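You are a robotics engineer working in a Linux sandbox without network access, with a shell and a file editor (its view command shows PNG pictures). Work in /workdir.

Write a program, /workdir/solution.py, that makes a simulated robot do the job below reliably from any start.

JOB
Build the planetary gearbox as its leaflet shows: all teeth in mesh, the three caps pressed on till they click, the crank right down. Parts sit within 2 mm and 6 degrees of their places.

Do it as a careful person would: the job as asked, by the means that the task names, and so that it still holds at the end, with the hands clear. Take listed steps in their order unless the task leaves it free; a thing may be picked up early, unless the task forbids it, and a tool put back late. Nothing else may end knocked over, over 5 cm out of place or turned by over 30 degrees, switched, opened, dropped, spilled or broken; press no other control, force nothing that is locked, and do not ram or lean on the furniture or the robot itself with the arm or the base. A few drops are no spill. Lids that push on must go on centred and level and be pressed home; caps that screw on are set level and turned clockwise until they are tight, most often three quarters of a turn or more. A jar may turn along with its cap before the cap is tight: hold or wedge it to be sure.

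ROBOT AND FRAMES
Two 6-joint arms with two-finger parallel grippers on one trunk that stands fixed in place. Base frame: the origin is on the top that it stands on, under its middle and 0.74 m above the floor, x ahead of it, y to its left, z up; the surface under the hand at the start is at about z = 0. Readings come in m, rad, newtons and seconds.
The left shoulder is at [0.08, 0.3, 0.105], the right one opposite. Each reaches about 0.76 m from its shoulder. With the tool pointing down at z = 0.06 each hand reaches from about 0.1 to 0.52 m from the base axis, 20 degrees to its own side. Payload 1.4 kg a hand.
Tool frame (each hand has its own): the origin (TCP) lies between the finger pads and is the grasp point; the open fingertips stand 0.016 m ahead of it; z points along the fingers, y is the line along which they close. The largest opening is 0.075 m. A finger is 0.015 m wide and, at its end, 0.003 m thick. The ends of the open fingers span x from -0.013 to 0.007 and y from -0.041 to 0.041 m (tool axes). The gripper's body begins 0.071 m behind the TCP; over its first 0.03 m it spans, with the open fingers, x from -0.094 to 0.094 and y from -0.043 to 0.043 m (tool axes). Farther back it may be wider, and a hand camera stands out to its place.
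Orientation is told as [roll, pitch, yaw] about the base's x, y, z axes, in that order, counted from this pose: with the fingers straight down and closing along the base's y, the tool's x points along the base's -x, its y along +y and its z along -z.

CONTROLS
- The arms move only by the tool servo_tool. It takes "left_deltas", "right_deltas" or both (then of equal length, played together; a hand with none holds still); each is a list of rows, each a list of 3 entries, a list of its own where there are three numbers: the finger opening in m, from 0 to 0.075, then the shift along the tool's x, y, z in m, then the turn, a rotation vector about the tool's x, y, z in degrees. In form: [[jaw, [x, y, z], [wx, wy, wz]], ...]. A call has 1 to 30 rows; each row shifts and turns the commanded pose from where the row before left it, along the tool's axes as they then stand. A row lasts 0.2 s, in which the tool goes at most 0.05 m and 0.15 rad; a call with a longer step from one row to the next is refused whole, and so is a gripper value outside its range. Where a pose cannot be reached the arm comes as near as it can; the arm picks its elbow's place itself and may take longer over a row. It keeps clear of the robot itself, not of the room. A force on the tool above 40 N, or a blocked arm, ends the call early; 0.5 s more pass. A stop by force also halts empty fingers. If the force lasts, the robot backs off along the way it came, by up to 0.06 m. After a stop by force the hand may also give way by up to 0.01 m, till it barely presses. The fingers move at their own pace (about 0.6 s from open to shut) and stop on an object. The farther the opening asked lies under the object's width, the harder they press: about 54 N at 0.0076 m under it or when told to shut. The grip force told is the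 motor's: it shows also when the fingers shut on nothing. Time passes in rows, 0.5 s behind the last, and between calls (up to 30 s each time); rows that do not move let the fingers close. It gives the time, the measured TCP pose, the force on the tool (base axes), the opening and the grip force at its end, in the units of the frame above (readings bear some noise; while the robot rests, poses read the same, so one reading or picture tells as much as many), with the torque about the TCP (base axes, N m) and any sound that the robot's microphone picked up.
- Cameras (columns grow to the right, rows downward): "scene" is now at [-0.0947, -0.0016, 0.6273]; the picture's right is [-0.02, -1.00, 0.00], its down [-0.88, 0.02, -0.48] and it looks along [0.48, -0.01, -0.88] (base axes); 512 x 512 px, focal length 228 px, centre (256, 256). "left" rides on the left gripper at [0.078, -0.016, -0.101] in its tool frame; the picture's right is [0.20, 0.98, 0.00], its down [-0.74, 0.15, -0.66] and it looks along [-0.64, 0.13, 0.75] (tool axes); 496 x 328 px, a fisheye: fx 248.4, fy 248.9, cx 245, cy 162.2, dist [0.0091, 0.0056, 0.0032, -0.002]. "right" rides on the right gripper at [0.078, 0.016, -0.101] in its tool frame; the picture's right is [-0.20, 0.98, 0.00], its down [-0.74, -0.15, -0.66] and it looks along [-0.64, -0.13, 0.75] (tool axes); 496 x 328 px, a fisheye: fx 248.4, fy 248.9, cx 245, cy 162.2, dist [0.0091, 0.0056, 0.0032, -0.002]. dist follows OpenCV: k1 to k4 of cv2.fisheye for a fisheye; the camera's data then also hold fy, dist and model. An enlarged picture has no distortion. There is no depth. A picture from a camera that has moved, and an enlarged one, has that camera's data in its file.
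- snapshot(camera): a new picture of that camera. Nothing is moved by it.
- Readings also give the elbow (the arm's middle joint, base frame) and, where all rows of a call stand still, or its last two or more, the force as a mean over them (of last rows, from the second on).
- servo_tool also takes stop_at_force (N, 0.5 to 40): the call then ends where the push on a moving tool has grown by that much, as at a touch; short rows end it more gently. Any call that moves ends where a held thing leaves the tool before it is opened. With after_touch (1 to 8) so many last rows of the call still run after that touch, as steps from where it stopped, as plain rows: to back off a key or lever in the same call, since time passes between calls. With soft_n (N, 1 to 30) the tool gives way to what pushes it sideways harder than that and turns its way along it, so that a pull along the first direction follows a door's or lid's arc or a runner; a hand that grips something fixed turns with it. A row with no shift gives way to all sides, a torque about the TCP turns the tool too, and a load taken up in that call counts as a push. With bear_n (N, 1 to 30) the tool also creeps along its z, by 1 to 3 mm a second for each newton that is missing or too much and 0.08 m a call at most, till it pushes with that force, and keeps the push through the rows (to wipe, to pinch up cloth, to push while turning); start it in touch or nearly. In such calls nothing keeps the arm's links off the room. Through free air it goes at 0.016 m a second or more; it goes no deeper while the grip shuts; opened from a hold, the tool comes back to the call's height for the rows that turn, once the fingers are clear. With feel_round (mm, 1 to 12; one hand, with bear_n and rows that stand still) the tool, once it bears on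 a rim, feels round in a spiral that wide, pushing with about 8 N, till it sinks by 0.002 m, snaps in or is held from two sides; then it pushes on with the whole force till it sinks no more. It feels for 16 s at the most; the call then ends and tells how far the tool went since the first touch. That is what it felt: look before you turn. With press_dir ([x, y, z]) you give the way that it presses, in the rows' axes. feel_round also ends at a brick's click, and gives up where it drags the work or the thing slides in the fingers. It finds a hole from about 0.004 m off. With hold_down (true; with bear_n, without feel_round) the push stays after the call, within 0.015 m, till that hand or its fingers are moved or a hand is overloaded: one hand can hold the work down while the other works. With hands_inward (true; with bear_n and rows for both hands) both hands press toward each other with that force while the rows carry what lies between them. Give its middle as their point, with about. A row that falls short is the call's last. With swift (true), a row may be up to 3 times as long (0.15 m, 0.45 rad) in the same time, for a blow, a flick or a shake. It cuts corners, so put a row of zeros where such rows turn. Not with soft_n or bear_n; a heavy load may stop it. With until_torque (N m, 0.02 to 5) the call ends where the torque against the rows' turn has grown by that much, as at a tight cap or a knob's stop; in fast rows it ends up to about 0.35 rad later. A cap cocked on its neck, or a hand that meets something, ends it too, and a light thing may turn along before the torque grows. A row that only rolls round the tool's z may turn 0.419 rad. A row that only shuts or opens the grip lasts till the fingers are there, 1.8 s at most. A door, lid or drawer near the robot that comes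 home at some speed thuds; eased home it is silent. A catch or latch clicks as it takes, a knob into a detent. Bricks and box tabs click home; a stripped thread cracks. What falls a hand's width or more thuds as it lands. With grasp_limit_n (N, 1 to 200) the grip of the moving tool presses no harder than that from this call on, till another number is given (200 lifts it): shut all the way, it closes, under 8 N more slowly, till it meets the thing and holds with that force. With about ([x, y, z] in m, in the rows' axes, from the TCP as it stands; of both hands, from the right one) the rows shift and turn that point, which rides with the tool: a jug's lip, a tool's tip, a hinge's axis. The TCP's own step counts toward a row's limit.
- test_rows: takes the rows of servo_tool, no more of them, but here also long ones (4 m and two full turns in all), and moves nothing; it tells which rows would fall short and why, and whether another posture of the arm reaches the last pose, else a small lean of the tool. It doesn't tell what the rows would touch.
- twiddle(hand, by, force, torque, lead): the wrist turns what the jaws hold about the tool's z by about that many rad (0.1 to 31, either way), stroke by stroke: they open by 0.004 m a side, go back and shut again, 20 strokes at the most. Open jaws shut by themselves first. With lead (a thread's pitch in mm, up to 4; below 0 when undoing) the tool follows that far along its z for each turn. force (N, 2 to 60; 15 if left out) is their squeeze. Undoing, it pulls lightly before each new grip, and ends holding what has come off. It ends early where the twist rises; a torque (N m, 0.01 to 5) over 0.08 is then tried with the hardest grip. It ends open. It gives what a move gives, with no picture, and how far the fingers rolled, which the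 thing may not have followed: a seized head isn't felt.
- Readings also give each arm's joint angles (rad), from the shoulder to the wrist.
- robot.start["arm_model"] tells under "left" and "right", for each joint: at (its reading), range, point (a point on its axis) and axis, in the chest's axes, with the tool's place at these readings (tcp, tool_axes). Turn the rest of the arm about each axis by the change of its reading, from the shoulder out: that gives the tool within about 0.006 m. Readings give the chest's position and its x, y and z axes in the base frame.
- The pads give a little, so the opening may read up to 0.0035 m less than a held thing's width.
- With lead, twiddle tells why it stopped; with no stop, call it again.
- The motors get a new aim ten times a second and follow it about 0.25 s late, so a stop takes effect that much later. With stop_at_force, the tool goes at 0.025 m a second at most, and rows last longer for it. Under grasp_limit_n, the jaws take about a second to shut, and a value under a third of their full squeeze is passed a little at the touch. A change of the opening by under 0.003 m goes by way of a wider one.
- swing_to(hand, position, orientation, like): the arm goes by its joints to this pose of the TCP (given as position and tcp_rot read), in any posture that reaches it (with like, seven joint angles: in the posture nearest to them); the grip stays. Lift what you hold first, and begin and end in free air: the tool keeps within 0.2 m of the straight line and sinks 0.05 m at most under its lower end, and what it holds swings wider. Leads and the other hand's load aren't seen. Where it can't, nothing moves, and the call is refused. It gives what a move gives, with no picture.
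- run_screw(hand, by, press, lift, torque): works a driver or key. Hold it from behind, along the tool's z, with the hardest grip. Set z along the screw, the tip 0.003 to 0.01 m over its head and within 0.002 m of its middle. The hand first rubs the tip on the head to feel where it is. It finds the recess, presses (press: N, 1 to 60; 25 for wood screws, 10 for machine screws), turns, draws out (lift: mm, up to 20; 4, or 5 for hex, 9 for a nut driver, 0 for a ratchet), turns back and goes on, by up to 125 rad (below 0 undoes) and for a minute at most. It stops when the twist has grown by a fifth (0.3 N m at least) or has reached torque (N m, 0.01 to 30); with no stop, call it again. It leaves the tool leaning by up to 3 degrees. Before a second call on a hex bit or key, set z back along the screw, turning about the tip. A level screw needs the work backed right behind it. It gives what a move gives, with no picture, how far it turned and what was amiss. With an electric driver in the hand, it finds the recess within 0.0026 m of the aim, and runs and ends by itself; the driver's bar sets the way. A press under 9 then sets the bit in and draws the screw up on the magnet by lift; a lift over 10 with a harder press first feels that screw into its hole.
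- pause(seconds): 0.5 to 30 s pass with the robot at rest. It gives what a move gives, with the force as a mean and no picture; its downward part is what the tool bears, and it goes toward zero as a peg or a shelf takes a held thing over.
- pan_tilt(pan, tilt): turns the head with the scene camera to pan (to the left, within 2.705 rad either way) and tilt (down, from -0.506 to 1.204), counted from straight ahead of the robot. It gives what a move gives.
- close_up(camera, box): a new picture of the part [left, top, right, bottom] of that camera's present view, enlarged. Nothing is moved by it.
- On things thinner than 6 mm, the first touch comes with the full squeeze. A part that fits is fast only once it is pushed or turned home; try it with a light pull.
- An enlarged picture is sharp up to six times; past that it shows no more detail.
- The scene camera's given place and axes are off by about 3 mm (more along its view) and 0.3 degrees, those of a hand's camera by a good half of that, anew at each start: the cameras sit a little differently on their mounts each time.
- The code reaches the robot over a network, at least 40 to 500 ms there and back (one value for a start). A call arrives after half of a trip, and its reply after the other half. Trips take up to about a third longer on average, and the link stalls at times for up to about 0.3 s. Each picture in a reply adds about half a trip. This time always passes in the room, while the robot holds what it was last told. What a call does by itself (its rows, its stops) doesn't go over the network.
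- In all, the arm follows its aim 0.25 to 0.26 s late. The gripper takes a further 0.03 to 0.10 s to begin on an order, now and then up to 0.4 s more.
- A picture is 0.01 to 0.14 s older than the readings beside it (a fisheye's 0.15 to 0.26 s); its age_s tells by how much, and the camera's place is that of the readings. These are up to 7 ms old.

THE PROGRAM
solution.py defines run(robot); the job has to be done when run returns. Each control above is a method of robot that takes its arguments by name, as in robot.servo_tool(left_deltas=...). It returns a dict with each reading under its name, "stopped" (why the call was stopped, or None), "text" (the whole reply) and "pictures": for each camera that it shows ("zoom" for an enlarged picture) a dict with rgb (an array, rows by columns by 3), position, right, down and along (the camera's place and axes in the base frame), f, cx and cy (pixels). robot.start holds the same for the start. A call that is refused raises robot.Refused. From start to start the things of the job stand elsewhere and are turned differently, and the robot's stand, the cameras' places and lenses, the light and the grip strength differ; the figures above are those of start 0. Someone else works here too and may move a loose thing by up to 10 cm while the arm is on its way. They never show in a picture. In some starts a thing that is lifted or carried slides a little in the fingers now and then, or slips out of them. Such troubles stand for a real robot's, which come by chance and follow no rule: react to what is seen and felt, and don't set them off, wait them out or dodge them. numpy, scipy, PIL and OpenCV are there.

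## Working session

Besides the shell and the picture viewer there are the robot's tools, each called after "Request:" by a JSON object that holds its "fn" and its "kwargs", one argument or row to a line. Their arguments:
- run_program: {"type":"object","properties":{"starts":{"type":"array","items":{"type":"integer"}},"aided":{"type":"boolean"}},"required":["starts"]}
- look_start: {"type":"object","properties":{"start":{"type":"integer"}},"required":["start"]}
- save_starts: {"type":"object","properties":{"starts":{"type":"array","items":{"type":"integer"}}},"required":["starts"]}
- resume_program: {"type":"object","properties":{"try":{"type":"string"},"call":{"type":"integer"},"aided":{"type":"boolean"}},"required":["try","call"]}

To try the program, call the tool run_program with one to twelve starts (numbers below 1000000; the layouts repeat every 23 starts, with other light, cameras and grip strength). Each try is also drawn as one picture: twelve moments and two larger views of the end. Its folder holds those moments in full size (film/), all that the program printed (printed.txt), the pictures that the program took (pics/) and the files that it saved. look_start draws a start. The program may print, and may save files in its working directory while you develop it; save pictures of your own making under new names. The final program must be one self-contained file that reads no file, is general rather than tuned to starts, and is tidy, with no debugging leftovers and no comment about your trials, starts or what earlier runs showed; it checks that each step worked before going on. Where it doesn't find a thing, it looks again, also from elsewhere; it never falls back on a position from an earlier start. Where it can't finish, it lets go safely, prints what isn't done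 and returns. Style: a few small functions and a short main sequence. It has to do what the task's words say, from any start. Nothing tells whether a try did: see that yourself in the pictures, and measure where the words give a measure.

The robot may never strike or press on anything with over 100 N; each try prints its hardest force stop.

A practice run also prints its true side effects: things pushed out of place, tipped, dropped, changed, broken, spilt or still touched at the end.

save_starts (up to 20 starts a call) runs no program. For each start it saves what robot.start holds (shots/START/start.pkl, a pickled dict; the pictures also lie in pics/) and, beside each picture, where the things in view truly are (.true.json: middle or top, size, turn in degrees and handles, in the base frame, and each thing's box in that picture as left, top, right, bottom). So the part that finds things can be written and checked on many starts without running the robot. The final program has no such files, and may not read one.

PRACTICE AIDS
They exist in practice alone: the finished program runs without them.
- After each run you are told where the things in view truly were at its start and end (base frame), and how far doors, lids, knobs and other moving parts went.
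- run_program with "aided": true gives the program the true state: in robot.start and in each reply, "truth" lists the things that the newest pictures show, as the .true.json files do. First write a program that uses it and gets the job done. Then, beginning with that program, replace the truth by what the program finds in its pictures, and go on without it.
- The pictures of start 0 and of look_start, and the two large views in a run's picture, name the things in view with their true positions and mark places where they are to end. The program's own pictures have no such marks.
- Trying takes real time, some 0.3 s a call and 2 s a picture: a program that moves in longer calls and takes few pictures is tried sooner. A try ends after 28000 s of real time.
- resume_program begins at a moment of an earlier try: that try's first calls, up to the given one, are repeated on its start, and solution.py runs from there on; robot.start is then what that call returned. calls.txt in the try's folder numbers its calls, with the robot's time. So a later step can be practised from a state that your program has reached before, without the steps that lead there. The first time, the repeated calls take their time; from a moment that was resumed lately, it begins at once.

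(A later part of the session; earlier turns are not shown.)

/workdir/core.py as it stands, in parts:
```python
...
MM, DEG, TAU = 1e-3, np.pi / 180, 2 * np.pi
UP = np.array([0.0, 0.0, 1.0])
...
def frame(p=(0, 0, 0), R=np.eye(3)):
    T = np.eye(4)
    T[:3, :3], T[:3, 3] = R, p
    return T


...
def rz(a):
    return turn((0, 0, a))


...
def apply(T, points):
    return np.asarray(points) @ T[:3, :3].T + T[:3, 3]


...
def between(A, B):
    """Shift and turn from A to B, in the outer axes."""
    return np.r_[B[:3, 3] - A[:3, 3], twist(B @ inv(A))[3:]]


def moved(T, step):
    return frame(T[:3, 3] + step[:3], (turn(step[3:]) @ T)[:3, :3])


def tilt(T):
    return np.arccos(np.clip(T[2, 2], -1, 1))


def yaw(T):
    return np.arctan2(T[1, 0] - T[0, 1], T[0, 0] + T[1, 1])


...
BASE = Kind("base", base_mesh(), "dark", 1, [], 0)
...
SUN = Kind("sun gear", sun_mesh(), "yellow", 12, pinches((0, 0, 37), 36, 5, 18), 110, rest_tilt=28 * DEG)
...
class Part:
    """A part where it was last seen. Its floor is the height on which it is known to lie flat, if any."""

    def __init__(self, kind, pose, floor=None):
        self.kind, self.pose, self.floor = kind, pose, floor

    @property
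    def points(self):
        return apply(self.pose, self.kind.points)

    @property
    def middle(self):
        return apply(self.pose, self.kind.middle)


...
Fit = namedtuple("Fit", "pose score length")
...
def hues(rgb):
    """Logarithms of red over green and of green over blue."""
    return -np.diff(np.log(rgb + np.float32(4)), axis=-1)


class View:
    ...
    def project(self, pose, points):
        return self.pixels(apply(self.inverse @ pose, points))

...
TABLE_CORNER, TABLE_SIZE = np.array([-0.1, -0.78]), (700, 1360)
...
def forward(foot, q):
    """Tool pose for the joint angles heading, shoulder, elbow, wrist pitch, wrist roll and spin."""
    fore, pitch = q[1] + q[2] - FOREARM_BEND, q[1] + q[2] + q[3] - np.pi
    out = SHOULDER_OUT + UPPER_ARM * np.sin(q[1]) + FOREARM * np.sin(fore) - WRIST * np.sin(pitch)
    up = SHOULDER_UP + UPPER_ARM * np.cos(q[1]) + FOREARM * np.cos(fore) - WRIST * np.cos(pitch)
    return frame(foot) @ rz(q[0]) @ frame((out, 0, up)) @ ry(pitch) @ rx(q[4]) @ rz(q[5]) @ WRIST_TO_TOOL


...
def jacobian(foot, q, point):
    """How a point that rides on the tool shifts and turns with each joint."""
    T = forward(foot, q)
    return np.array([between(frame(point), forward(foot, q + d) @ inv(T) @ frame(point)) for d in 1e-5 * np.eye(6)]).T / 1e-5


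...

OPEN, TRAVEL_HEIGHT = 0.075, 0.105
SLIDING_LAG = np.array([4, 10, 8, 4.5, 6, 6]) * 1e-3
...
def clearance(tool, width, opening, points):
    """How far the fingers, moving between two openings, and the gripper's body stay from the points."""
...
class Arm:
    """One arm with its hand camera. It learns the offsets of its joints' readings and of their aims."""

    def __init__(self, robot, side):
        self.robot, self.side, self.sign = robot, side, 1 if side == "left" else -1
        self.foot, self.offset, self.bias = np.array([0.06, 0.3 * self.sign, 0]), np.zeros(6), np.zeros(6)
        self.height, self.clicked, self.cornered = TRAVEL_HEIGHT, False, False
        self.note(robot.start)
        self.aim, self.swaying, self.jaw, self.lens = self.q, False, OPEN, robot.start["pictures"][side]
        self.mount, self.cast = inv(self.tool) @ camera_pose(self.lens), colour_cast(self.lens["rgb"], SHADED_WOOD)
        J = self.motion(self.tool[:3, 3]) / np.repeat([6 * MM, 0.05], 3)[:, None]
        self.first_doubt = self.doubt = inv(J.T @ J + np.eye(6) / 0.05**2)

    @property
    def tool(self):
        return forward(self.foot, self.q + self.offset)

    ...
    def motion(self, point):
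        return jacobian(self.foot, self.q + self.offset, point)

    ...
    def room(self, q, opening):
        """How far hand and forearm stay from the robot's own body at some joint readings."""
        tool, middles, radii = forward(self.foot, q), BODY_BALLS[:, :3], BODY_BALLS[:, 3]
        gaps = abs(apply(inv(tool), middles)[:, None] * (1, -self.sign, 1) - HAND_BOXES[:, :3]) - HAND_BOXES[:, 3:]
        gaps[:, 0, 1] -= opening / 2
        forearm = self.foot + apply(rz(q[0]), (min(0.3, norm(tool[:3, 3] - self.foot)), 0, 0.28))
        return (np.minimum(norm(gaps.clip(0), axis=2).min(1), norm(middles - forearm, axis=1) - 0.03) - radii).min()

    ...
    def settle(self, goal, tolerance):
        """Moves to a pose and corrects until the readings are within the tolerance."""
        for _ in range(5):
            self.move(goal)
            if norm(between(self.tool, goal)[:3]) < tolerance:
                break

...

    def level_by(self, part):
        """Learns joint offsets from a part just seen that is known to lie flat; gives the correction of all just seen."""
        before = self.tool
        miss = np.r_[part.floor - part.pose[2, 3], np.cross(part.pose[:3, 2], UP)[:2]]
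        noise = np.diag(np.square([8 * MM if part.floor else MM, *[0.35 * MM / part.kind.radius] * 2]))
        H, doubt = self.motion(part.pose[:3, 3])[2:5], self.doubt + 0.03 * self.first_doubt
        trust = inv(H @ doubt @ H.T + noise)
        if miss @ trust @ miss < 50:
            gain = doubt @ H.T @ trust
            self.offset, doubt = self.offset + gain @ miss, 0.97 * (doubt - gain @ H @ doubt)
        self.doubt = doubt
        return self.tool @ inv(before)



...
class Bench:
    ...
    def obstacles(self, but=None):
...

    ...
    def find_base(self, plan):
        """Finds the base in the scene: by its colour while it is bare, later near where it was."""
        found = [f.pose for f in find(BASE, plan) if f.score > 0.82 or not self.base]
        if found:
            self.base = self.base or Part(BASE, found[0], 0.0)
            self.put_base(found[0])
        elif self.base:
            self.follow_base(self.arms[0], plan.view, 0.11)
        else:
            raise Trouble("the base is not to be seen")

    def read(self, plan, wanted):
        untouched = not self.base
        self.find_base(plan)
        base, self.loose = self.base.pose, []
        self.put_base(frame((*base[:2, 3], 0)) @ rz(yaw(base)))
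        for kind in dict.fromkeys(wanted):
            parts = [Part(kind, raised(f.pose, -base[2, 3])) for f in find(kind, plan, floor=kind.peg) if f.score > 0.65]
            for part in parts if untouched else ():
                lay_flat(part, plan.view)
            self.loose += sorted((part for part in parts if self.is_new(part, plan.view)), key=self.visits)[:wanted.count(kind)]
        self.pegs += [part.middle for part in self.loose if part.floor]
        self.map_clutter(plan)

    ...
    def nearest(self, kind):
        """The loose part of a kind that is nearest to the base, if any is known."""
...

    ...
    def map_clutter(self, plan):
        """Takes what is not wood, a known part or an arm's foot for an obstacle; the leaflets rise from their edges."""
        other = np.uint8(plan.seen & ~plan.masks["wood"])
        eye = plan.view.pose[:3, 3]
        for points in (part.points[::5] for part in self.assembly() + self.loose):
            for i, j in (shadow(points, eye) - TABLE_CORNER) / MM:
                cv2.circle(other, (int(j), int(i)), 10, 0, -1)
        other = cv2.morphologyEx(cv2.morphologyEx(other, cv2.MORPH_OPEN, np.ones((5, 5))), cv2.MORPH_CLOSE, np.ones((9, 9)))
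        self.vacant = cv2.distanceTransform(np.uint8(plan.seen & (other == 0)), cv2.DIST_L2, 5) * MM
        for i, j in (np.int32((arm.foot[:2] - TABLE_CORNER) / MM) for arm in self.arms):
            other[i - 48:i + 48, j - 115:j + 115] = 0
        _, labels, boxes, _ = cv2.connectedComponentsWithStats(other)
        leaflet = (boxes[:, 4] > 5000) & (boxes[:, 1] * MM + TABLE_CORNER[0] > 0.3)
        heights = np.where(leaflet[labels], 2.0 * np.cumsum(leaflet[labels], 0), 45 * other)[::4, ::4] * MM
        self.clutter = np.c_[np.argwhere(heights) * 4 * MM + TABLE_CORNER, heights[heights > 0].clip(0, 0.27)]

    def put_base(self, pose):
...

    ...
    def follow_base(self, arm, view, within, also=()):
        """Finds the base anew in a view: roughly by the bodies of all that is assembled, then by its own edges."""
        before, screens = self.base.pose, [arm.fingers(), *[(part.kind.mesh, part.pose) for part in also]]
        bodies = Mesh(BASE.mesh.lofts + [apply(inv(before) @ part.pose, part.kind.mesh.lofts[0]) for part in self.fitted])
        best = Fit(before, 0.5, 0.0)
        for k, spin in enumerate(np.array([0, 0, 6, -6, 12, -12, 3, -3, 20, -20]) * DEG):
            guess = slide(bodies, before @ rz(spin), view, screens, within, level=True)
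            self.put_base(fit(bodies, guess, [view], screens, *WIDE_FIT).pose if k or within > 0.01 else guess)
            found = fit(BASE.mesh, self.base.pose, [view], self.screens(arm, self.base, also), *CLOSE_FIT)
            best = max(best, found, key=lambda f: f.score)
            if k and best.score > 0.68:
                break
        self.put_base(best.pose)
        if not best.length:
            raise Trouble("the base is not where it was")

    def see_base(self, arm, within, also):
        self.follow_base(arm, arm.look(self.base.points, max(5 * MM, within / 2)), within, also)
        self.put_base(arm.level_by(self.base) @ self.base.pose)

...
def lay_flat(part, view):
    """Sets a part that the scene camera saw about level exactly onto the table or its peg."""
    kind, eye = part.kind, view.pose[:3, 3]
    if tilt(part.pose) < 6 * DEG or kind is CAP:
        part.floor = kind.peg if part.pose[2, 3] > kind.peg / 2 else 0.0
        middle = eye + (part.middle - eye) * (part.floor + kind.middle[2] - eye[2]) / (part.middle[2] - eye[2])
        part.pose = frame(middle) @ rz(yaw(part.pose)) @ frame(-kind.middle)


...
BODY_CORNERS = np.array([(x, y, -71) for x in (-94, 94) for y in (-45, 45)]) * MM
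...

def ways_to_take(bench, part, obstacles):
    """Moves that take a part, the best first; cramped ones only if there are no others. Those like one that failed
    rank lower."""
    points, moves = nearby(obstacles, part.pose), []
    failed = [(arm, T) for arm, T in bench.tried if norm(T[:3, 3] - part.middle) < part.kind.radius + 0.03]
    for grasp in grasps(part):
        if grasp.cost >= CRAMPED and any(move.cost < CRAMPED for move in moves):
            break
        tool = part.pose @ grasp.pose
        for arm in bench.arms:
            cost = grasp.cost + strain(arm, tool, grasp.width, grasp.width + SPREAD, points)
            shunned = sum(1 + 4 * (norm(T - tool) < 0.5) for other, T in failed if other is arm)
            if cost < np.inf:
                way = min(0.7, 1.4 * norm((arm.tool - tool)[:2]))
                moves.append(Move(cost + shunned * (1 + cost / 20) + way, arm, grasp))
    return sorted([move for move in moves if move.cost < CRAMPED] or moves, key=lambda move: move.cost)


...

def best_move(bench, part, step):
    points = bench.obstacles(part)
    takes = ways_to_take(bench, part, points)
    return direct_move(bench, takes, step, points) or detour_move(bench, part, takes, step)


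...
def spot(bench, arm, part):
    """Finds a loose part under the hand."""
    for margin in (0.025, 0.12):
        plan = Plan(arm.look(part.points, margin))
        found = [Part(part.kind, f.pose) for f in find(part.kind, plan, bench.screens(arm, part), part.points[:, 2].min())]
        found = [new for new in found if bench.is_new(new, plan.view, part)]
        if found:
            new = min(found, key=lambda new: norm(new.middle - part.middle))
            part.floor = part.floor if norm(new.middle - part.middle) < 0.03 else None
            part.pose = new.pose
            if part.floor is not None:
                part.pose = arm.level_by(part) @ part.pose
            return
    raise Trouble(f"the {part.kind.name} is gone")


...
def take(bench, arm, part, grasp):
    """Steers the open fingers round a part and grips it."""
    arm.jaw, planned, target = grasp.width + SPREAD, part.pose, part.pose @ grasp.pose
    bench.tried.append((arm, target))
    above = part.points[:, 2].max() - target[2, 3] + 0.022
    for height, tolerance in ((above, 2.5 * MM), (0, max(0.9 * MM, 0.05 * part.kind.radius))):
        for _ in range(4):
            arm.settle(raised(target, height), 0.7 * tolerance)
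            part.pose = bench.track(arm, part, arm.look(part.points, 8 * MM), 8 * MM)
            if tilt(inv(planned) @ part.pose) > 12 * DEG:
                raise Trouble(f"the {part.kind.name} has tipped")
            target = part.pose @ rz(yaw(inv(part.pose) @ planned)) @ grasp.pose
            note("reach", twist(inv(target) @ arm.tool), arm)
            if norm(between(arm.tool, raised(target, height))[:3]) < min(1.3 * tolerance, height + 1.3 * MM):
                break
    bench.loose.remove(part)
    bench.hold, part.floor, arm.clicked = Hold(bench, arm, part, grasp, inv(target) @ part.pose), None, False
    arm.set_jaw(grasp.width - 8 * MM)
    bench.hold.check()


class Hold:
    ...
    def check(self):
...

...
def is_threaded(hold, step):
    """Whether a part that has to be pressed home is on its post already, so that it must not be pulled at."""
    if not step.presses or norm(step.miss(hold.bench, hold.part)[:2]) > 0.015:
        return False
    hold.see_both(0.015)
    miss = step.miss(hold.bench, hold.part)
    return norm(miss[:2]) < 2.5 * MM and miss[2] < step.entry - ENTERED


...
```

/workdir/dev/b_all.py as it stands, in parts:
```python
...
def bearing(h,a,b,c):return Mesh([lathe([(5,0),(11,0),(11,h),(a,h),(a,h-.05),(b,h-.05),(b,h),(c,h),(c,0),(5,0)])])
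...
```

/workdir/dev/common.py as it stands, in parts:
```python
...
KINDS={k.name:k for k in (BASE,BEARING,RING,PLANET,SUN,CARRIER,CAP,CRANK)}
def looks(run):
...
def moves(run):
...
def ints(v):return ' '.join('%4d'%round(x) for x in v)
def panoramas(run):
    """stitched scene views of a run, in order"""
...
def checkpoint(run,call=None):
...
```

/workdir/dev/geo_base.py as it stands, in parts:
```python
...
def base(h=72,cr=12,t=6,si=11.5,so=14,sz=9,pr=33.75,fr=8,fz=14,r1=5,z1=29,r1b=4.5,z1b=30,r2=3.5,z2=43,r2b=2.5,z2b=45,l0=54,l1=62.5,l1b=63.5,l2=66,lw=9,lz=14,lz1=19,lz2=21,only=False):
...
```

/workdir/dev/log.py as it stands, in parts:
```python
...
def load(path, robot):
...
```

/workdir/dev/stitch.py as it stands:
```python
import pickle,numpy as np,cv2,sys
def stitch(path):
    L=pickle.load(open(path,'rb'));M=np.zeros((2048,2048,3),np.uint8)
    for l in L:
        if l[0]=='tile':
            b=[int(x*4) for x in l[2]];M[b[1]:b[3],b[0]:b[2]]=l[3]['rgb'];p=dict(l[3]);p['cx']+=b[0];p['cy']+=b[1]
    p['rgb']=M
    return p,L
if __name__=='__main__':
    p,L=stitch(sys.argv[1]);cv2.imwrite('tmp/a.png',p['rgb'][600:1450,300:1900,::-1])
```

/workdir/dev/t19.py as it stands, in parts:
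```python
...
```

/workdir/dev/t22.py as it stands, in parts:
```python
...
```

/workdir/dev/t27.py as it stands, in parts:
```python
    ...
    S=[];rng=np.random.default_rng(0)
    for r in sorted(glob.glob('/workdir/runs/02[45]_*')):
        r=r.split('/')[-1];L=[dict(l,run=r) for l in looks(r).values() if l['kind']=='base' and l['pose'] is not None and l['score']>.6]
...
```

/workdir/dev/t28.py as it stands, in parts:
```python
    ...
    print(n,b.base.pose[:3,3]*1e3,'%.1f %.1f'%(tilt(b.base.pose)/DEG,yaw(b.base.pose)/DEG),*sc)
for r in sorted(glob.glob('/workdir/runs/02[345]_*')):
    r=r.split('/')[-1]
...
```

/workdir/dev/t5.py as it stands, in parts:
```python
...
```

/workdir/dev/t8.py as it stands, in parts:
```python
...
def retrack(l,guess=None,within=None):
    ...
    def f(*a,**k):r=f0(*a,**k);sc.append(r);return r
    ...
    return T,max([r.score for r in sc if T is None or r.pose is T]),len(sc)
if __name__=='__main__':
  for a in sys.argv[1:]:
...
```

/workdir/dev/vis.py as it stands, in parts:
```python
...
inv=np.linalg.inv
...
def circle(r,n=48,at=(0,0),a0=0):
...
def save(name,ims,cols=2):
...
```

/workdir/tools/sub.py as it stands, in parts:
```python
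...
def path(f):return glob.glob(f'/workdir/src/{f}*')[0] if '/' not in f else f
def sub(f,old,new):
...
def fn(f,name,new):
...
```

View /workdir/tmp/a.png

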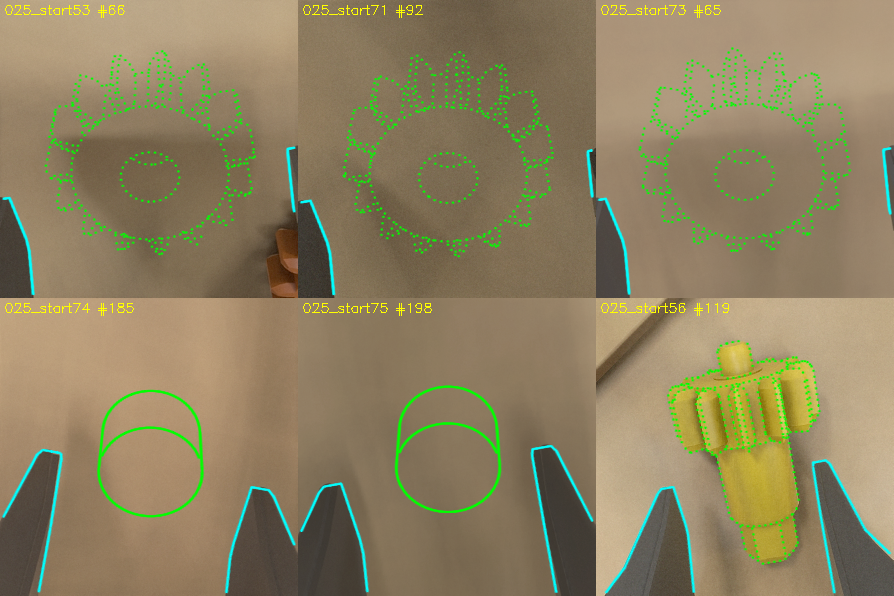

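```bash
cd /workdir && export OMP_NUM_THREADS=1 OPENBLAS_NUM_THREADS=1 && python3 - <<'E'
import sys;sys.path.insert(0,'/workdir/dev')
from common import *
b=checkpoint('025_start56',342);L=looks('025_start56');l=L[119];T=l['tool']
print(T,l['q'],b.arms[1].room(l['q'],.03),clearance(T,.018,.03,b.obstacles(b.nearest(SUN))), apply(T,BODY_CORNERS))
print(apply(l['pose'],SUN.middle))
for n in range(114,120):print(L[n]['q'],L[n]['tool'][:3,3])
V=panoramas('025_start56')[1];im=V.rgb.astype(np.uint8).copy()
for u in V.project(frame(),b.clutter[::2]):cv2.circle(im,tuple(int(x) for x in u),1,(0,255,255),-1)
for u in V.project(T,np.vstack([BODY_CORNERS,[0,0,0]])):cv2.circle(im,tuple(int(x) for x in u),4,(255,0,255),-1)
save('/workdir/tmp/a.png',[im[800:1500,900:1700]],1)
E
ls runs/025_start56/film; grep -n "^37[0-9]" runs/025_start56/calls.txt | head -3 | cut -c1-150
```

```text
[[-0.43 -0.86 -0.27  0.2 ]
 [-0.72  0.51 -0.47 -0.11]
 [ 0.54 -0.01 -0.84  0.05]
 [ 0.    0.    0.    1.  ]] [ 0.97  0.67  1.48  1.52 -0.01  0.05] 0.13313740960924797 (np.float64(0.029703854690563115), np.float64(0.01883801186012031)) [[ 0.3  -0.03  0.06]
 [ 0.22  0.01  0.05]
 [ 0.21 -0.17  0.16]
 [ 0.14 -0.12  0.16]]
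[ 0.18 -0.13  0.01]
[ 0.96  0.62  1.51  1.5  -0.02  0.04] [ 0.2  -0.11  0.05]
[ 0.97  0.58  1.52  1.5  -0.02  0.04] [ 0.2  -0.11  0.06]
[ 0.97  0.67  1.48  1.52 -0.01  0.05] [ 0.2  -0.11  0.05]
[ 0.97  0.67  1.48  1.52 -0.01  0.05] [ 0.2  -0.11  0.05]
[ 0.97  0.67  1.48  1.52 -0.01  0.05] [ 0.2  -0.11  0.05]
[ 0.97  0.67  1.48  1.52 -0.01  0.05] [ 0.2  -0.11  0.05]
00_0s.png
01_69s.png
02_107s.png
03_177s.png
04_274s.png
05_426s.png
06_587s.png
07_804s.png
08_996s.png
09_1231s.png
10_1439s.png
11_1692s.png
370:370 620.8 s servo_tool
371:371 622.6 s servo_tool
372:372 624.2 s servo_tool
```

View /workdir/tmp/a.png

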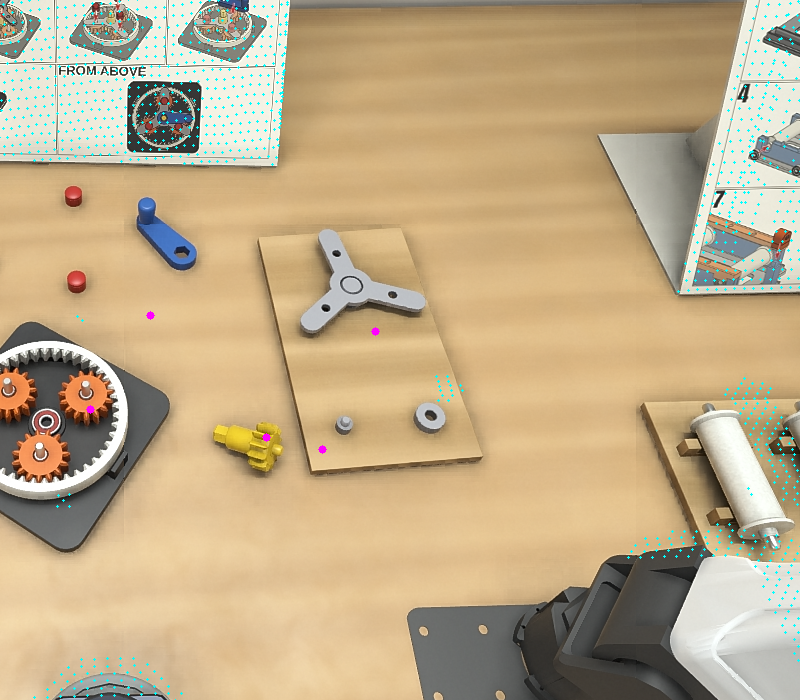

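```bash
cd /workdir && export OMP_NUM_THREADS=1 OPENBLAS_NUM_THREADS=1 && cat > dev/t29.py <<'E'
# calibration replay
from common import *
import os
if not os.path.exists('/workdir/tmp/calib.pkl'):
    D={}
    for r in sorted(glob.glob('/workdir/runs/02[345]_*')):
        r=r.split('/')[-1];fs=sorted(int(f.split('_')[-1][:-4]) for f in glob.glob(f'/workdir/runs/{r}/ckpt_*.pkl'))
        if not fs:continue
        try:b=checkpoint(r,fs[0])
        except Exception as e:print(r,e);continue
        L=looks(r);S=[];prev=None;fresh=False
        for l in L.values():
            if l['kind'].startswith('find'):prev=l;fresh=True;continue
            if l['pose'] is None:prev=None;continue
            rel=inv(l['tool'])@l['pose']
            if l['kind']=='base':S.append((l['side'],l['q'],rel,'base',b.base.pose,0.0,fresh));fresh=False
            elif prev is not None:
                c=[p for p in b.loose if p.kind.name==l['kind'] and norm(p.pose[:2,3]-l['pose'][:2,3])<.045 and p.floor is not None]
                if c:p=min(c,key=lambda p:norm(p.pose[:2,3]-l['pose'][:2,3]));S.append((l['side'],l['q'],rel,l['kind'],p.pose,p.floor,True))
            prev=None
        D[r]=S
    pickle.dump(D,open('/workdir/tmp/calib.pkl','wb'))
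D=pickle.load(open('/workdir/tmp/calib.pkl','rb'))
def replay(sxy,s0=6,proc=.03,show=None):
    E=[];E2=[]
    for r,S in D.items():
        A={}
        for side,q,rel,kind,scene,floor,fresh in S:
            foot=np.array([.06,.3 if side=='left' else -.3,0])
            if side not in A:
                q0=np.array([0,.44,1.32,1.39,0,0]);J=jacobian(foot,q0,forward(foot,q0)[:3,3])/np.repeat([s0*MM,.05],3)[:,None];P0=inv(J.T@J+np.eye(6)/.05**2);A[side]=[np.zeros(6),P0,P0]
            o,P,P0=A[side];T=forward(foot,q+o)@rel
            miss=np.r_[scene[:2,3]-T[:2,3],floor-T[2,3],np.cross(T[:3,2],UP)[:2]]
            if fresh:E.append(miss)
            else:E2.append(miss)
            if r==show and fresh:print(side,kind,miss*[1e3,1e3,1e3,57,57],o/DEG)
            R=np.diag(np.square([*[sxy*MM if fresh else 1]*2,8*MM if floor else MM,*[.35*MM/KINDS[kind].radius]*2]))
            H=jacobian(foot,q+o,T[:3,3])[:5];P=P+proc*P0;W=inv(H@P@H.T+R)
            if miss@W@miss<50:K=P@H.T@W;o=o+K@miss;P=.97*(P-K@H@P)
            A[side][:2]=o,P
    E=np.array(E);E2=np.array(E2);f=lambda v:np.percentile(v,[50,90,99])
    print(sxy,s0,proc,'xy',f(norm(E[:,:2],axis=1))*1e3,'z',f(abs(E[:,2]))*1e3,'tilt',f(norm(E[:,3:],axis=1))/DEG,'| z',f(abs(E2[:,2]))*1e3,'tilt',f(norm(E2[:,3:],axis=1))/DEG)
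replay(1000,show='025_start56')
for s in (15,8,4):replay(s)
replay(8,10);replay(8,6,.01);replay(8,10,.01);replay(5,6,.01,'025_start56')
E
python3 dev/t29.py | cut -c1-190
```

```text
right bearing [ 12.2   -8.07 -19.02  -2.2    0.63] [0. 0. 0. 0. 0. 0.]
right base [11.64 -1.96 14.32 -1.27 -0.27] [ 0.26 -0.52  4.99 -3.57 -0.68 -0.11]
left ring gear [ 5.57  4.74  4.41 -0.48 -6.38] [0. 0. 0. 0. 0. 0.]
left base [-17.4   -8.5   -7.57   0.78  -0.28] [ 0.19 -3.67  3.15 -5.64 -0.49 -0.04]
left planet gear [-20.5   -1.91   4.16  -0.44  -0.15] [ 0.02 -1.12  1.47 -6.28 -0.07 -1.5 ]
left base [-24.67   1.88  -0.69   0.05  -0.06] [ 0.04  0.07 -0.36 -5.65 -0.12 -1.48]
left planet gear [-26.5    0.79   0.38  -0.6   -0.44] [-0.03  0.19 -0.45 -5.59  0.05 -1.49]
left base [-28.36   3.42  -0.81  -0.06  -0.13] [-0.    0.25 -0.59 -5.57 -0.   -1.5 ]
left planet gear [-28.01   1.48   1.97  -0.8   -0.37] [-0.09  0.37 -0.56 -5.69  0.22 -1.36]
left base [-26.46   3.16  -0.89   0.18   0.06] [-0.07  0.17 -0.58 -5.61  0.17 -1.36]
left base [-26.59   3.21  -0.27  -0.4    0.16] [-0.06  0.38 -0.67 -5.46  0.13 -1.33]
right carrier [32.33  9.87  9.22  0.2   0.05] [ 0.6  -4.32  8.13 -1.66 -1.54 -0.43]
right base [23.98 15.76  1.61 -0.47 -0.48] [ 0.57 -4.25  7.98 -1.59 -1.46 -0.83]
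right base [19.82 18.75 -5.5   0.43  0.44] [ 0.85 -4.19  7.09 -0.47 -2.18  0.01]
right cap [20.88 14.01  0.1   0.48 -0.85] [ 0.63 -2.91  6.05 -1.   -1.62  1.37]
right base [17.49 15.23  1.66 -0.21 -0.14] [ 0.64 -2.93  6.06 -1.02 -1.62  1.4 ]
left cap [-25.06   3.67  -0.02  -0.21  -0.75] [ 0.02  0.25 -0.54 -5.53 -0.07 -0.39]
left base [-28.15   7.54  -1.2    0.2   -0.12] [ 0.02  0.25 -0.54 -5.55 -0.06 -0.39]
left cap [-26.09   2.38   2.41  -1.54   6.64] [-0.02  0.09 -0.   -5.8   0.03 -0.32]
right cap [20.24  9.41 -2.84 -0.95  0.56] [ 0.65 -2.8   5.45 -0.56 -1.67  1.25]
right base [6.44 1.68 3.67 0.35 0.55] [ 0.64 -2.18  4.83 -0.3  -1.63  1.52]
1000 6 0.03 xy [ 8.59 20.33 30.25] z [ 0.96  6.28 19.03] tilt [0.53 1.5  5.49] | z [ 0.22  0.66 15.18] tilt [0.12 0.26 0.95]
15 6 0.03 xy [ 7.69 18.23 27.52] z [ 1.01  6.09 18.9 ] tilt [0.52 1.49 5.49] | z [ 0.22  0.66 15.43] tilt [0.12 0.27 1.1 ]
8 6 0.03 xy [ 6.91 16.17 24.9 ] z [ 1.19  6.33 18.86] tilt [0.53 1.59 5.49] | z [ 0.23  0.7  15.48] tilt [0.12 0.27 1.51]
4 6 0.03 xy [ 6.03 14.73 23.5 ] z [ 1.6   6.77 19.03] tilt [0.56 1.89 5.49] | z [ 0.25  0.85 16.97] tilt [0.13 0.29 3.24]
8 10 0.03 xy [ 6.9  16.15 27.71] z [ 1.35  6.07 19.36] tilt [0.54 1.45 5.49] | z [0.23 0.67 3.74] tilt [0.12 0.27 0.85]
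8 6 0.01 xy [ 7.16 16.35 26.77] z [ 1.13 11.68 19.37] tilt [0.5  1.77 5.49] | z [ 0.26  0.93 16.37] tilt [0.13 0.29 2.98]
8 10 0.01 xy [ 7.21 17.15 27.75] z [ 1.15  7.15 21.48] tilt [0.5  1.49 5.49] | z [ 0.24  0.78 17.23] tilt [0.12 0.28 1.38]
right bearing [ 12.2   -8.07 -19.02  -2.2    0.63] [0. 0. 0. 0. 0. 0.]
right base [-0.32 -6.71 17.59 -1.72  0.93] [-0.26  0.5   3.86 -4.44 -1.51  0.71]
left ring gear [ 5.57  4.74  4.41 -0.48 -6.38] [0. 0. 0. 0. 0. 0.]
left base [-17.35 -13.53  -8.08   0.7   -0.23] [ 0.58 -4.55  4.22 -5.8  -0.41 -0.6 ]
left planet gear [-11.75  -3.87   8.16  -0.44  -0.16] [-1.06 -2.69  3.66 -6.89 -0.08 -1.35]
left base [-13.61   1.93  -0.9   -0.04  -0.2 ] [-1.45 -1.13  1.2  -5.85 -0.17 -1.99]
left planet gear [-19.2    5.34   3.34  -0.6   -0.43] [-1.99 -1.27  1.54 -6.11  0.04 -2.17]
left base [-16.43   3.12  -1.11  -0.25  -0.13] [-1.87 -1.2   1.23 -5.78  0.09 -1.4 ]
left planet gear [-20.61  14.13   1.63  -0.82  -0.35] [-2.3  -1.38  1.77 -6.26  0.21 -0.87]
left base [-11.95   2.04  -1.22   0.04  -0.01] [-1.73 -2.01  2.48 -6.34  0.22 -0.23]
left base [-11.33   0.47   3.75  -0.21   0.05] [-1.93 -2.08  2.85 -6.54  0.11 -0.17]
right carrier [19.61 12.04  8.31  0.39  0.41] [-0.2  -2.29  5.46 -1.34 -1.55  1.06]
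right base [13.83  6.42  4.33 -0.66 -0.27] [-0.03 -1.29  3.96 -0.8  -1.46 -0.35]
right base [ 9.07 12.27 -2.6   0.28  0.29] [-0.15 -1.09  2.57  0.88 -1.99  0.91]
right cap [ 8.57 11.85 -0.12  0.52 -0.8 ] [-0.32 -0.41  1.85  0.71 -1.6   1.83]
right base [ 6.93  7.66 -0.05 -0.26 -0.07] [-0.23 -0.03  1.21  0.9  -1.6   1.9 ]
left cap [-10.99  13.42  -4.16  -0.31  -0.74] [-2.13 -1.76  1.9  -5.92  0.    0.08]
left base [-17.18   4.47   0.64  -0.08  -0.09] [-1.94 -1.32  1.71 -5.95  0.04  0.02]
left cap [-10.57  15.75  -1.08  -0.98   6.67] [-2.21 -1.54  1.9  -6.08  0.02  0.44]
right cap [ 7.28 10.06 -0.01 -0.76  0.55] [-0.32  0.27  0.69  1.19 -1.59  1.91]
right base [-5.48 -6.87  0.19  0.14  0.7 ] [-0.2   0.51  0.29  1.28 -1.62  1.73]
5 6 0.01 xy [ 6.73 14.68 22.78] z [ 1.33 12.09 19.63] tilt [0.52 2.05 5.49] | z [ 0.27  1.15 17.32] tilt [0.13 0.31 3.61]
```

```bash
cd /workdir && export OMP_NUM_THREADS=1 OPENBLAS_NUM_THREADS=1 && python3 - <<'E'
s=open('dev/t29.py').read()
s=s[:s.index('def replay')]+'''
def replay(sxy,sh,s0=6,proc=.03,show=None,sj=.05):
    E=[];E2=[];rej=0;O=[]
    for r,S in D.items():
        A={}
        for side,q,rel,kind,scene,floor,fresh in S:
            foot=np.array([.06,.3 if side=='left' else -.3,0]);first=side not in A
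            if first:
                q0=np.array([0,.44,1.32,1.39,0,0]);J=np.c_[jacobian(foot,q0,forward(foot,q0)[:3,3]),np.zeros((6,3))]/np.repeat([s0*MM,.05],3)[:,None]
                P0=inv(J.T@J+np.diag(1/np.r_[[sj]*6,np.array(sh)*MM]**2));A[side]=[np.zeros(9),P0,P0]
            o,P,P0=A[side];foot=foot+o[6:];T=forward(foot,q+o[:6])@rel
            miss=np.r_[scene[:2,3]-T[:2,3],floor-T[2,3],np.cross(T[:3,2],UP)[:2]]
            if not first:(E if fresh else E2).append(miss)
            if r==show and fresh:print(side,kind,miss*[1e3,1e3,1e3,57,57],o[:6]/DEG,o[6:]*1e3)
            R=np.diag(np.square([*[sxy*MM]*2,8*MM if floor else MM,*[.35*MM/KINDS[kind].radius]*2]))
            H=np.c_[jacobian(foot,q+o[:6],T[:3,3]),np.eye(6,3)][:5];P=P+proc*P0;W=inv(H@P@H.T+R)
            if miss[2:]@inv((H@P@H.T+R)[2:,2:])@miss[2:]<50:K=P@H.T@W;o=o+K@miss;P=.97*(P-K@H@P)
            else:rej+=1
            A[side][:2]=o,P
        O+=[a[0] for a in A.values()]
    E=np.array(E);E2=np.array(E2);f=lambda v:np.percentile(v,[50,90,99])
    print(sxy,sh,s0,proc,sj,'xy',f(norm(E[:,:2],axis=1))*1e3,'z',f(abs(E[:,2]))*1e3,'tilt',f(norm(E[:,3:],axis=1))/DEG,'| z',f(abs(E2[:,2]))*1e3,'tilt',f(norm(E2[:,3:],axis=1))/DEG,rej,ints(np.std(O,0)*1e3),flush=True)
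for a in eval(sys.argv[1]):replay(*a)
'''
open('dev/t29.py','w').write(s)
E
python3 dev/t29.py "[(1000,(.1,.1,.1)),(5,(15,15,.1)),(5,(15,15,8)),(5,(30,30,.1))]" | cut -c1-250 & python3 dev/t29.py "[(5,(30,30,10)),(5,(15,15,10),3),(8,(15,15,15),6,.015),(5,(15,15,10),6,.03,None,.03)]" | cut -c1-250; wait
```

```text
1000 (0.1, 0.1, 0.1) 6 0.03 0.05 xy [ 8.51 20.62 30.45] z [ 0.89  4.25 17.6 ] tilt [0.48 1.13 2.25] | z [ 0.22  0.66 15.18] tilt [0.12 0.26 0.94] 40   13   18   30   43   34   22    0    0    0
5 (15, 15, 0.1) 6 0.03 0.05 xy [ 2.76  8.69 23.92] z [ 0.89  4.06 16.7 ] tilt [0.48 1.12 2.51] | z [ 0.22  0.65 15.42] tilt [0.12 0.27 1.07] 43   15   15   26   43   34   27   14    6    0
5 (15, 15, 8) 6 0.03 0.05 xy [ 2.62  8.38 22.07] z [ 0.97  4.49 17.07] tilt [0.47 1.12 2.18] | z [0.21 0.61 1.57] tilt [0.12 0.25 0.56] 10   14   12   17   42   34   26   13    6    3
5 (30, 30, 0.1) 6 0.03 0.05 xy [ 3.09  9.39 25.58] z [ 0.87  4.12 17.3 ] tilt [0.48 1.12 2.35] | z [ 0.22  0.65 15.27] tilt [0.12 0.26 0.98] 41   14   16   27   43   34   25   14    7    0
5 (30, 30, 10) 6 0.03 0.05 xy [ 2.95  8.75 23.85] z [ 1.01  4.64 17.06] tilt [0.48 1.12 2.18] | z [0.22 0.61 1.38] tilt [0.12 0.26 0.49] 3   14   12   17   41   34   24   13    6    3
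5 (15, 15, 10) 3 0.03 0.05 xy [ 2.99  8.41 23.4 ] z [ 1.09  4.8  16.92] tilt [0.47 1.14 2.18] | z [0.22 0.63 1.72] tilt [0.12 0.25 0.56] 11   14   14   13   42   34   27   12    6    2
8 (15, 15, 15) 6 0.015 0.05 xy [ 2.47  8.1  19.51] z [ 1.08  4.61 17.32] tilt [0.46 1.13 2.19] | z [0.22 0.61 1.38] tilt [0.12 0.25 0.52] 4   13   12   15   40   34   24   13    5    3
5 (15, 15, 10) 6 0.03 0.03 xy [ 2.52  8.29 20.34] z [ 1.02  4.28 17.18] tilt [0.47 1.16 2.19] | z [0.22 0.6  1.46] tilt [0.12 0.25 0.56] 9   13   10   15   36   34   23   13    6    3
```

```bash
cd /workdir && export OMP_NUM_THREADS=1 OPENBLAS_NUM_THREADS=1 && python3 - <<'E'
import sys;sys.path.insert(0,'tools')
from sub import *
sub('60',"best = Fit(before, 0.5, 0.0)","best = Fit(before, 0.45, 0.0)")
sub('25','''    """A part where it was last seen. Its floor is the height on which it is known to lie flat, if any."""

    def __init__(self, kind, pose, floor=None):
        self.kind, self.pose, self.floor = kind, pose, floor
''','''    """A part where it was last seen. Its anchor is the place where the scene camera saw it lie flat, if any."""

    def __init__(self, kind, pose):
        self.kind, self.pose, self.anchor = kind, pose, None
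''')
sub('55','''It learns the offsets of its joints' readings and of their aims."""''','''It learns the offsets of its foot, of its joints' readings and of their aims."""''')
sub('55','''        self.foot, self.offset, self.bias = np.array([0.06, 0.3 * self.sign, 0]), np.zeros(6), np.zeros(6)
''','''        self.foot = self.plate = np.array([0.06, 0.3 * self.sign, 0])
        self.offset, self.bias = np.zeros(6), np.zeros(6)
''')
sub('55','''        J = self.motion(self.tool[:3, 3]) / np.repeat([6 * MM, 0.05], 3)[:, None]
        self.first_doubt = self.doubt = inv(J.T @ J + np.eye(6) / 0.05**2)
''','''        J = self.motion(self.tool[:3, 3]) @ np.eye(6, 9) / np.repeat([7 * MM, 0.05], 3)[:, None]
        self.first_doubt = self.doubt = inv(J.T @ J + np.diag(np.repeat([0.04, 14 * MM], [6, 3])**-2))
''')
sub('55','''        tool, middles, radii = forward(self.foot, q), BODY''','''        tool, middles, radii = forward(self.plate, q), BODY''')
sub('55','''        forearm = self.foot + apply(rz(q[0]), (min(0.3, norm(tool[:3, 3] - self.foot)), 0, 0.28))''','''        forearm = self.plate + apply(rz(q[0]), (min(0.3, norm(tool[:3, 3] - self.plate)), 0, 0.28))''')
fn('55','level_by','''    def learn_from(self, part):
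        """Learns the arm's offsets from an anchored part just seen, and corrects that part's pose by them."""
        in_hand = inv(self.tool) @ part.pose
        miss = np.r_[part.anchor - part.pose[:3, 3], np.cross(part.pose[:3, 2], UP)[:2]]
        aside, height = 8 * MM if norm(miss[:2]) < UNMOVED else 1, 8 * MM if part.anchor[2] > 5 * MM else MM
        noise = np.diag(np.repeat([aside, height, 0.35 * MM / part.kind.radius], [2, 1, 2])**2)
        H, self.doubt = np.c_[self.motion(part.pose[:3, 3]), np.eye(6, 3)][:5], self.doubt + 0.03 * self.first_doubt
        trust = inv(H @ self.doubt @ H.T + noise)
        if miss @ trust @ miss < 50:
            gain = self.doubt @ H.T @ trust
            self.offset, self.foot = self.offset + gain[:6] @ miss, self.foot + gain[6:] @ miss
            self.doubt = 0.97 * (self.doubt - gain @ H @ self.doubt)
        return self.tool @ in_hand
''')
sub('55',"OPEN, TRAVEL_HEIGHT = 0.075, 0.105","OPEN, TRAVEL_HEIGHT, UNMOVED = 0.075, 0.105, 0.04")
sub('55',"and corrects that part's pose by them","and gives its pose as corrected by them")
sub('60',"Part(BASE, found[0], 0.0)","Part(BASE, found[0])")
sub('60','''        self.put_base(frame((*base[:2, 3], 0)) @ rz(yaw(base)))
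''','''        self.base.anchor = base[:3, 3] * (1, 1, 0)
        self.put_base(frame(self.base.anchor) @ rz(yaw(base)))
''')
sub('60',"for part in self.loose if part.floor]","for part in self.loose if untouched and part.kind.peg]")
sub('60',"arm.foot[:2] - TABLE_CORNER","arm.plate[:2] - TABLE_CORNER")
sub('60',"self.put_base(arm.level_by(self.base) @ self.base.pose)","self.put_base(arm.learn_from(self.base))")
sub('60','''        part.floor = kind.peg if part.pose[2, 3] > kind.peg / 2 else 0.0
        middle = eye + (part.middle - eye) * (part.floor + kind.middle[2] - eye[2]) / (part.middle[2] - eye[2])
        part.pose = frame(middle) @ rz(yaw(part.pose)) @ frame(-kind.middle)''','''        floor = kind.peg if part.pose[2, 3] > kind.peg / 2 else 0.0
        middle = eye + (part.middle - eye) * (floor + kind.middle[2] - eye[2]) / (part.middle[2] - eye[2])
        part.pose = frame(middle) @ rz(yaw(part.pose)) @ frame(-kind.middle)
        part.anchor = part.pose[:3, 3]''')
sub('80','''            part.floor = part.floor if norm(new.middle - part.middle) < 0.03 else None
            part.pose = new.pose
            if part.floor is not None:
                part.pose = arm.level_by(part) @ part.pose
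''','''            part.anchor = part.anchor if norm(new.middle - part.middle) < UNMOVED else None
            part.pose = new.pose
            if part.anchor is not None:
                part.pose = arm.learn_from(part)
''')
sub('80',"bench.hold, part.floor, arm.clicked","bench.hold, part.anchor, arm.clicked")
# inertia
sub('70',"def ways_to_take(bench, part, obstacles):","def ways_to_take(bench, part, obstacles, inertia=1):")
sub('70',"way = min(0.7, 1.4 * norm((arm.tool - tool)[:2]))","way = inertia * min(0.7, 1.4 * norm((arm.tool - tool)[:2]))")
sub('70',"def best_move(bench, part, step):","def best_move(bench, part, step, inertia):")
sub('70',"takes = ways_to_take(bench, part, points)\n    return direct","takes = ways_to_take(bench, part, points, inertia)\n    return direct")
sub('80','''    for _ in range(5):
        move = best_move(bench, part, step)''','''    for inertia in (1, 1, 4, 12, 30):
        move = best_move(bench, part, step, inertia)''')
sub('85','''    if not step.presses or norm(step.miss''','''    hold.check()
    if not step.presses or norm(step.miss''')
E
grep -n "floor" src/*.py | cut -c1-120; grep -n "best_move" dev/*.py | cut -c1-60; sed -n 14,22p runs/025_start73/dev.txt | cut -c1-100; python3 - <<'E'
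import sys;sys.path.insert(0,'/workdir/dev')
from common import *
for m in moves('025_start73'):
    if 60<m[0]<82:print(m[0],m[2],m[4],m[6][m[2]+'_position'])
E
```

```text
src/35_find.py:61:def cover(kind, attitude, floor, eye, spot, mask):
src/35_find.py:64:    pose = raised(attitude, floor - (kind.points @ attitude[2, :3]).min())
src/35_find.py:80:def find(kind, plan, others=(), floor=0.0):
src/35_find.py:86:            covers = sorted((cover(kind, R, floor + up, eye, *blob) for R in group
src/60_bench.py:86:            parts = [Part(kind, raised(f.pose, -base[2, 3])) for f in find(kind, plan, floor=kind.peg
src/60_bench.py:188:        floor = kind.peg if part.pose[2, 3] > kind.peg / 2 else 0.0
src/60_bench.py:189:        middle = eye + (part.middle - eye) * (floor + kind.middle[2] - eye[2]) / (part.middle[2] - e
dev/t19.py:8:m=best_move(b,part,STEPS[5]);T=part.pose@m.gras
dev/t22.py:5:    m=best_move(b,part,STEPS[st]);T=part.pose@m
dev/t5.py:9:            m=best_move(b,part,st);d=bool(norm(m
   find #18 ring gear ['343.8 -21.3 -6.5 t0 s0.83']
   find #19 ring gear ['331.8 -24.6 -2.5 t1 s0.86']
   find #20 ring gear ['334.6 -30.5 0.1 t0 s0.81']
   find #21 ring gear ['330.4 -27.6 -0.8 t0 s0.84']
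   find #22 ring gear ['333.4 -31.1 -0.0 t0 s0.82']
TROUBLE no hand gets above the ring gear #22 call 80 go_to
  survey call 92 ['base 263 -270 t0', 'ring 341 -35 t0', 'plan 178 14 t0', 'plan 235 -93 t1', 'plan 
1 ring gear call 92 t109 cpu28
   find #23 ring gear ['330.1 -30.8 0.4 t0 s0.81']
61 right [ 0.15 -0.07  2.12  1.07 -0.02 -0.12] [0.265, -0.2674, 0.0673]
62 right [ 0.15 -0.07  2.12  1.07 -0.02 -0.12] [0.265, -0.2676, 0.0674]
65 right [ 0.15 -0.1   1.99  1.23 -0.02 -0.12] [0.2643, -0.268, 0.105]
66 right [ 0.58  0.38  1.41  1.3  -0.04 -0.56] [0.3389, -0.0961, 0.1115]
67 right [ 0.58  0.38  1.41  1.3  -0.04 -0.56] [0.339, -0.0961, 0.1115]
69 right [ 0.82  0.77  0.81  1.49 -0.04 -0.81] [0.3389, 0.035, 0.1091]
70 right [ 0.82  0.77  0.81  1.49 -0.04 -0.81] [0.3388, 0.0349, 0.1091]
72 right [ 0.61  0.41  1.4   1.28 -0.03 -0.61] [0.3382, -0.0812, 0.1045]
73 right [ 0.61  0.41  1.4   1.28 -0.03 -0.6 ] [0.3374, -0.0819, 0.1044]
75 right [ 0.81  0.75  0.84  1.47 -0.04 -0.81] [0.34, 0.0319, 0.1085]
76 right [ 0.81  0.75  0.84  1.47 -0.04 -0.81] [0.34, 0.0319, 0.1086]
78 right [ 0.61  0.42  1.39  1.29 -0.03 -0.6 ] [0.3376, -0.0803, 0.1051]
79 right [ 0.61  0.42  1.39  1.29 -0.03 -0.6 ] [0.3376, -0.0803, 0.1051]
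81 right [-2.04 -0.09  1.85  1.35 -0.   -0.04] [-0.0338, -0.489, 0.1388]
```

```bash
cd /workdir && export OMP_NUM_THREADS=1 OPENBLAS_NUM_THREADS=1 && sed -i 's/best_move(b,part,\([A-Za-z0-9\[]*\]\?\))/best_move(b,part,\1,1)/' dev/t19.py dev/t22.py dev/t5.py && tools/build.sh && cat > dev/t30.py <<'E'
# bearing variants
from common import *
import core,os
from t8 import retrack
import t8
if not os.path.exists('/workdir/tmp/bearing.pkl'):
    S=[]
    for r in sorted(glob.glob('/workdir/runs/02[45]_*')):
        r=r.split('/')[-1];L=[dict(l,run=r) for l in looks(r).values() if l['kind']=='bearing']
        S+=L if '55' in r else [L[0],L[len(L)//2],L[-2],L[-1]] if L else []
    pickle.dump(S,open('/workdir/tmp/bearing.pkl','wb'))
S=pickle.load(open('/workdir/tmp/bearing.pkl','rb'))
v0=views_of
def variant(f):
    def vo(l):
        V=v0(l);V[0].rgb=f(V[0].rgb).astype(np.float32);return V
    t8.views_of=vo
F=dict(plain=lambda c:c,
 cap100=lambda c:c*np.minimum(1,100/(1+c.min(2,keepdims=True))),
 soft=lambda c:c-.75*(c.min(2,keepdims=True)-80).clip(0),
 half=lambda c:c-.6*c.min(2,keepdims=True),
 chroma=lambda c:np.dstack([c*.4,80*hues(c)[...,:1]]),
 chroma2=lambda c:np.dstack([c-.75*(c.min(2,keepdims=True)-80).clip(0),100*hues(c)[...,:1]]))
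if __name__=='__main__':
  for name in sys.argv[1:]:
    variant(F[name]);rng=np.random.default_rng(0);R={0:[],1:[]}
    for l in S:
        T0=l['guess'] if l['pose'] is None else l['pose'];out=[]
        for k in range(2):
            T,s,n=retrack(l,moved(T0,rng.normal(size=6)*np.repeat([1.5*MM,1.5*DEG],3)));out.append((T,s))
        ok=all(T is not None for T,s in out)
        d=between(out[0][0],out[1][0]) if ok else np.zeros(6);e=between(T0,out[0][0]) if ok else np.zeros(6)
        R['55' in l['run']].append((not ok,min(s for T,s in out),norm(d[:3])*1e3,norm(d[3:5])/DEG,norm(e[:3])*1e3,tilt(out[0][0])/DEG if ok else 0))
    for k,r in R.items():
        r=np.array(r);print(name,k,'fail',r[:,0].sum(),len(r),'s',np.percentile(r[:,1],[0,10,50]),'d',np.percentile(r[:,2],[50,90,100]),np.percentile(r[:,3],[50,90,100]),'e',np.percentile(r[:,4],[50,90]),'tilt',np.percentile(r[:,5],[50,90,100]),flush=True)
E
python3 dev/t30.py plain; python3 dev/t30.py cap100 soft half & python3 dev/t30.py chroma chroma2; wait
```

```text
plain 0 fail 0.0 88 s [0.62 0.69 0.75] d [0.05 0.12 0.19] [0.11 0.28 0.53] e [0.04 0.12] tilt [0.78 1.88 3.8 ]
plain 1 fail 1.0 38 s [0.47 0.54 0.7 ] d [0.03 0.73 1.87] [0.21 2.94 5.11] e [0.02 0.34] tilt [ 2.11  5.28 24.44]
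cap100 0 fail 0.0 88 s [0.62 0.67 0.74] d [0.06 0.16 0.82] [0.16 0.3  0.96] e [0.09 0.34] tilt [0.87 2.05 3.81]
cap100 1 fail 0.0 38 s [0.51 0.65 0.73] d [0.04 0.11 0.4 ] [0.24 0.73 1.41] e [0.11 1.2 ] tilt [ 2.01  3.89 25.07]
soft 0 fail 0.0 88 s [0.59 0.66 0.74] d [0.05 0.17 0.97] [0.14 0.31 1.14] e [0.12 0.41] tilt [0.85 2.05 3.84]
soft 1 fail 0.0 38 s [0.5  0.69 0.73] d [0.05 0.13 1.98] [0.2  0.68 4.37] e [0.1  0.41] tilt [ 2.17  3.9  24.95]
chroma 0 fail 0.0 88 s [0.51 0.59 0.68] d [0.1  0.42 1.37] [0.16 0.61 2.6 ] e [0.52 1.06] tilt [1.   1.89 3.97]
chroma 1 fail 0.0 38 s [0.45 0.47 0.5 ] d [0.08 0.41 3.46] [0.52 3.27 4.53] e [0.72 1.28] tilt [ 2.41  5.55 23.98]
half 0 fail 0.0 88 s [0.46 0.67 0.72] d [0.06 0.14 1.49] [0.12 0.27 5.19] e [0.06 0.16] tilt [0.78 2.11 5.08]
half 1 fail 19.0 38 s [0.44 0.45 0.48] d [0.   0.32 3.86] [0.04 1.42 4.89] e [0.   1.49] tilt [ 0.72  4.15 24.43]
chroma2 0 fail 0.0 88 s [0.57 0.61 0.7 ] d [0.09 0.26 0.93] [0.17 0.41 1.99] e [0.29 0.7 ] tilt [0.86 2.14 4.01]
chroma2 1 fail 0.0 38 s [0.5  0.57 0.64] d [0.06 0.16 4.26] [0.31 1.04 4.67] e [0.44 1.18] tilt [ 1.91  3.75 25.  ]
```

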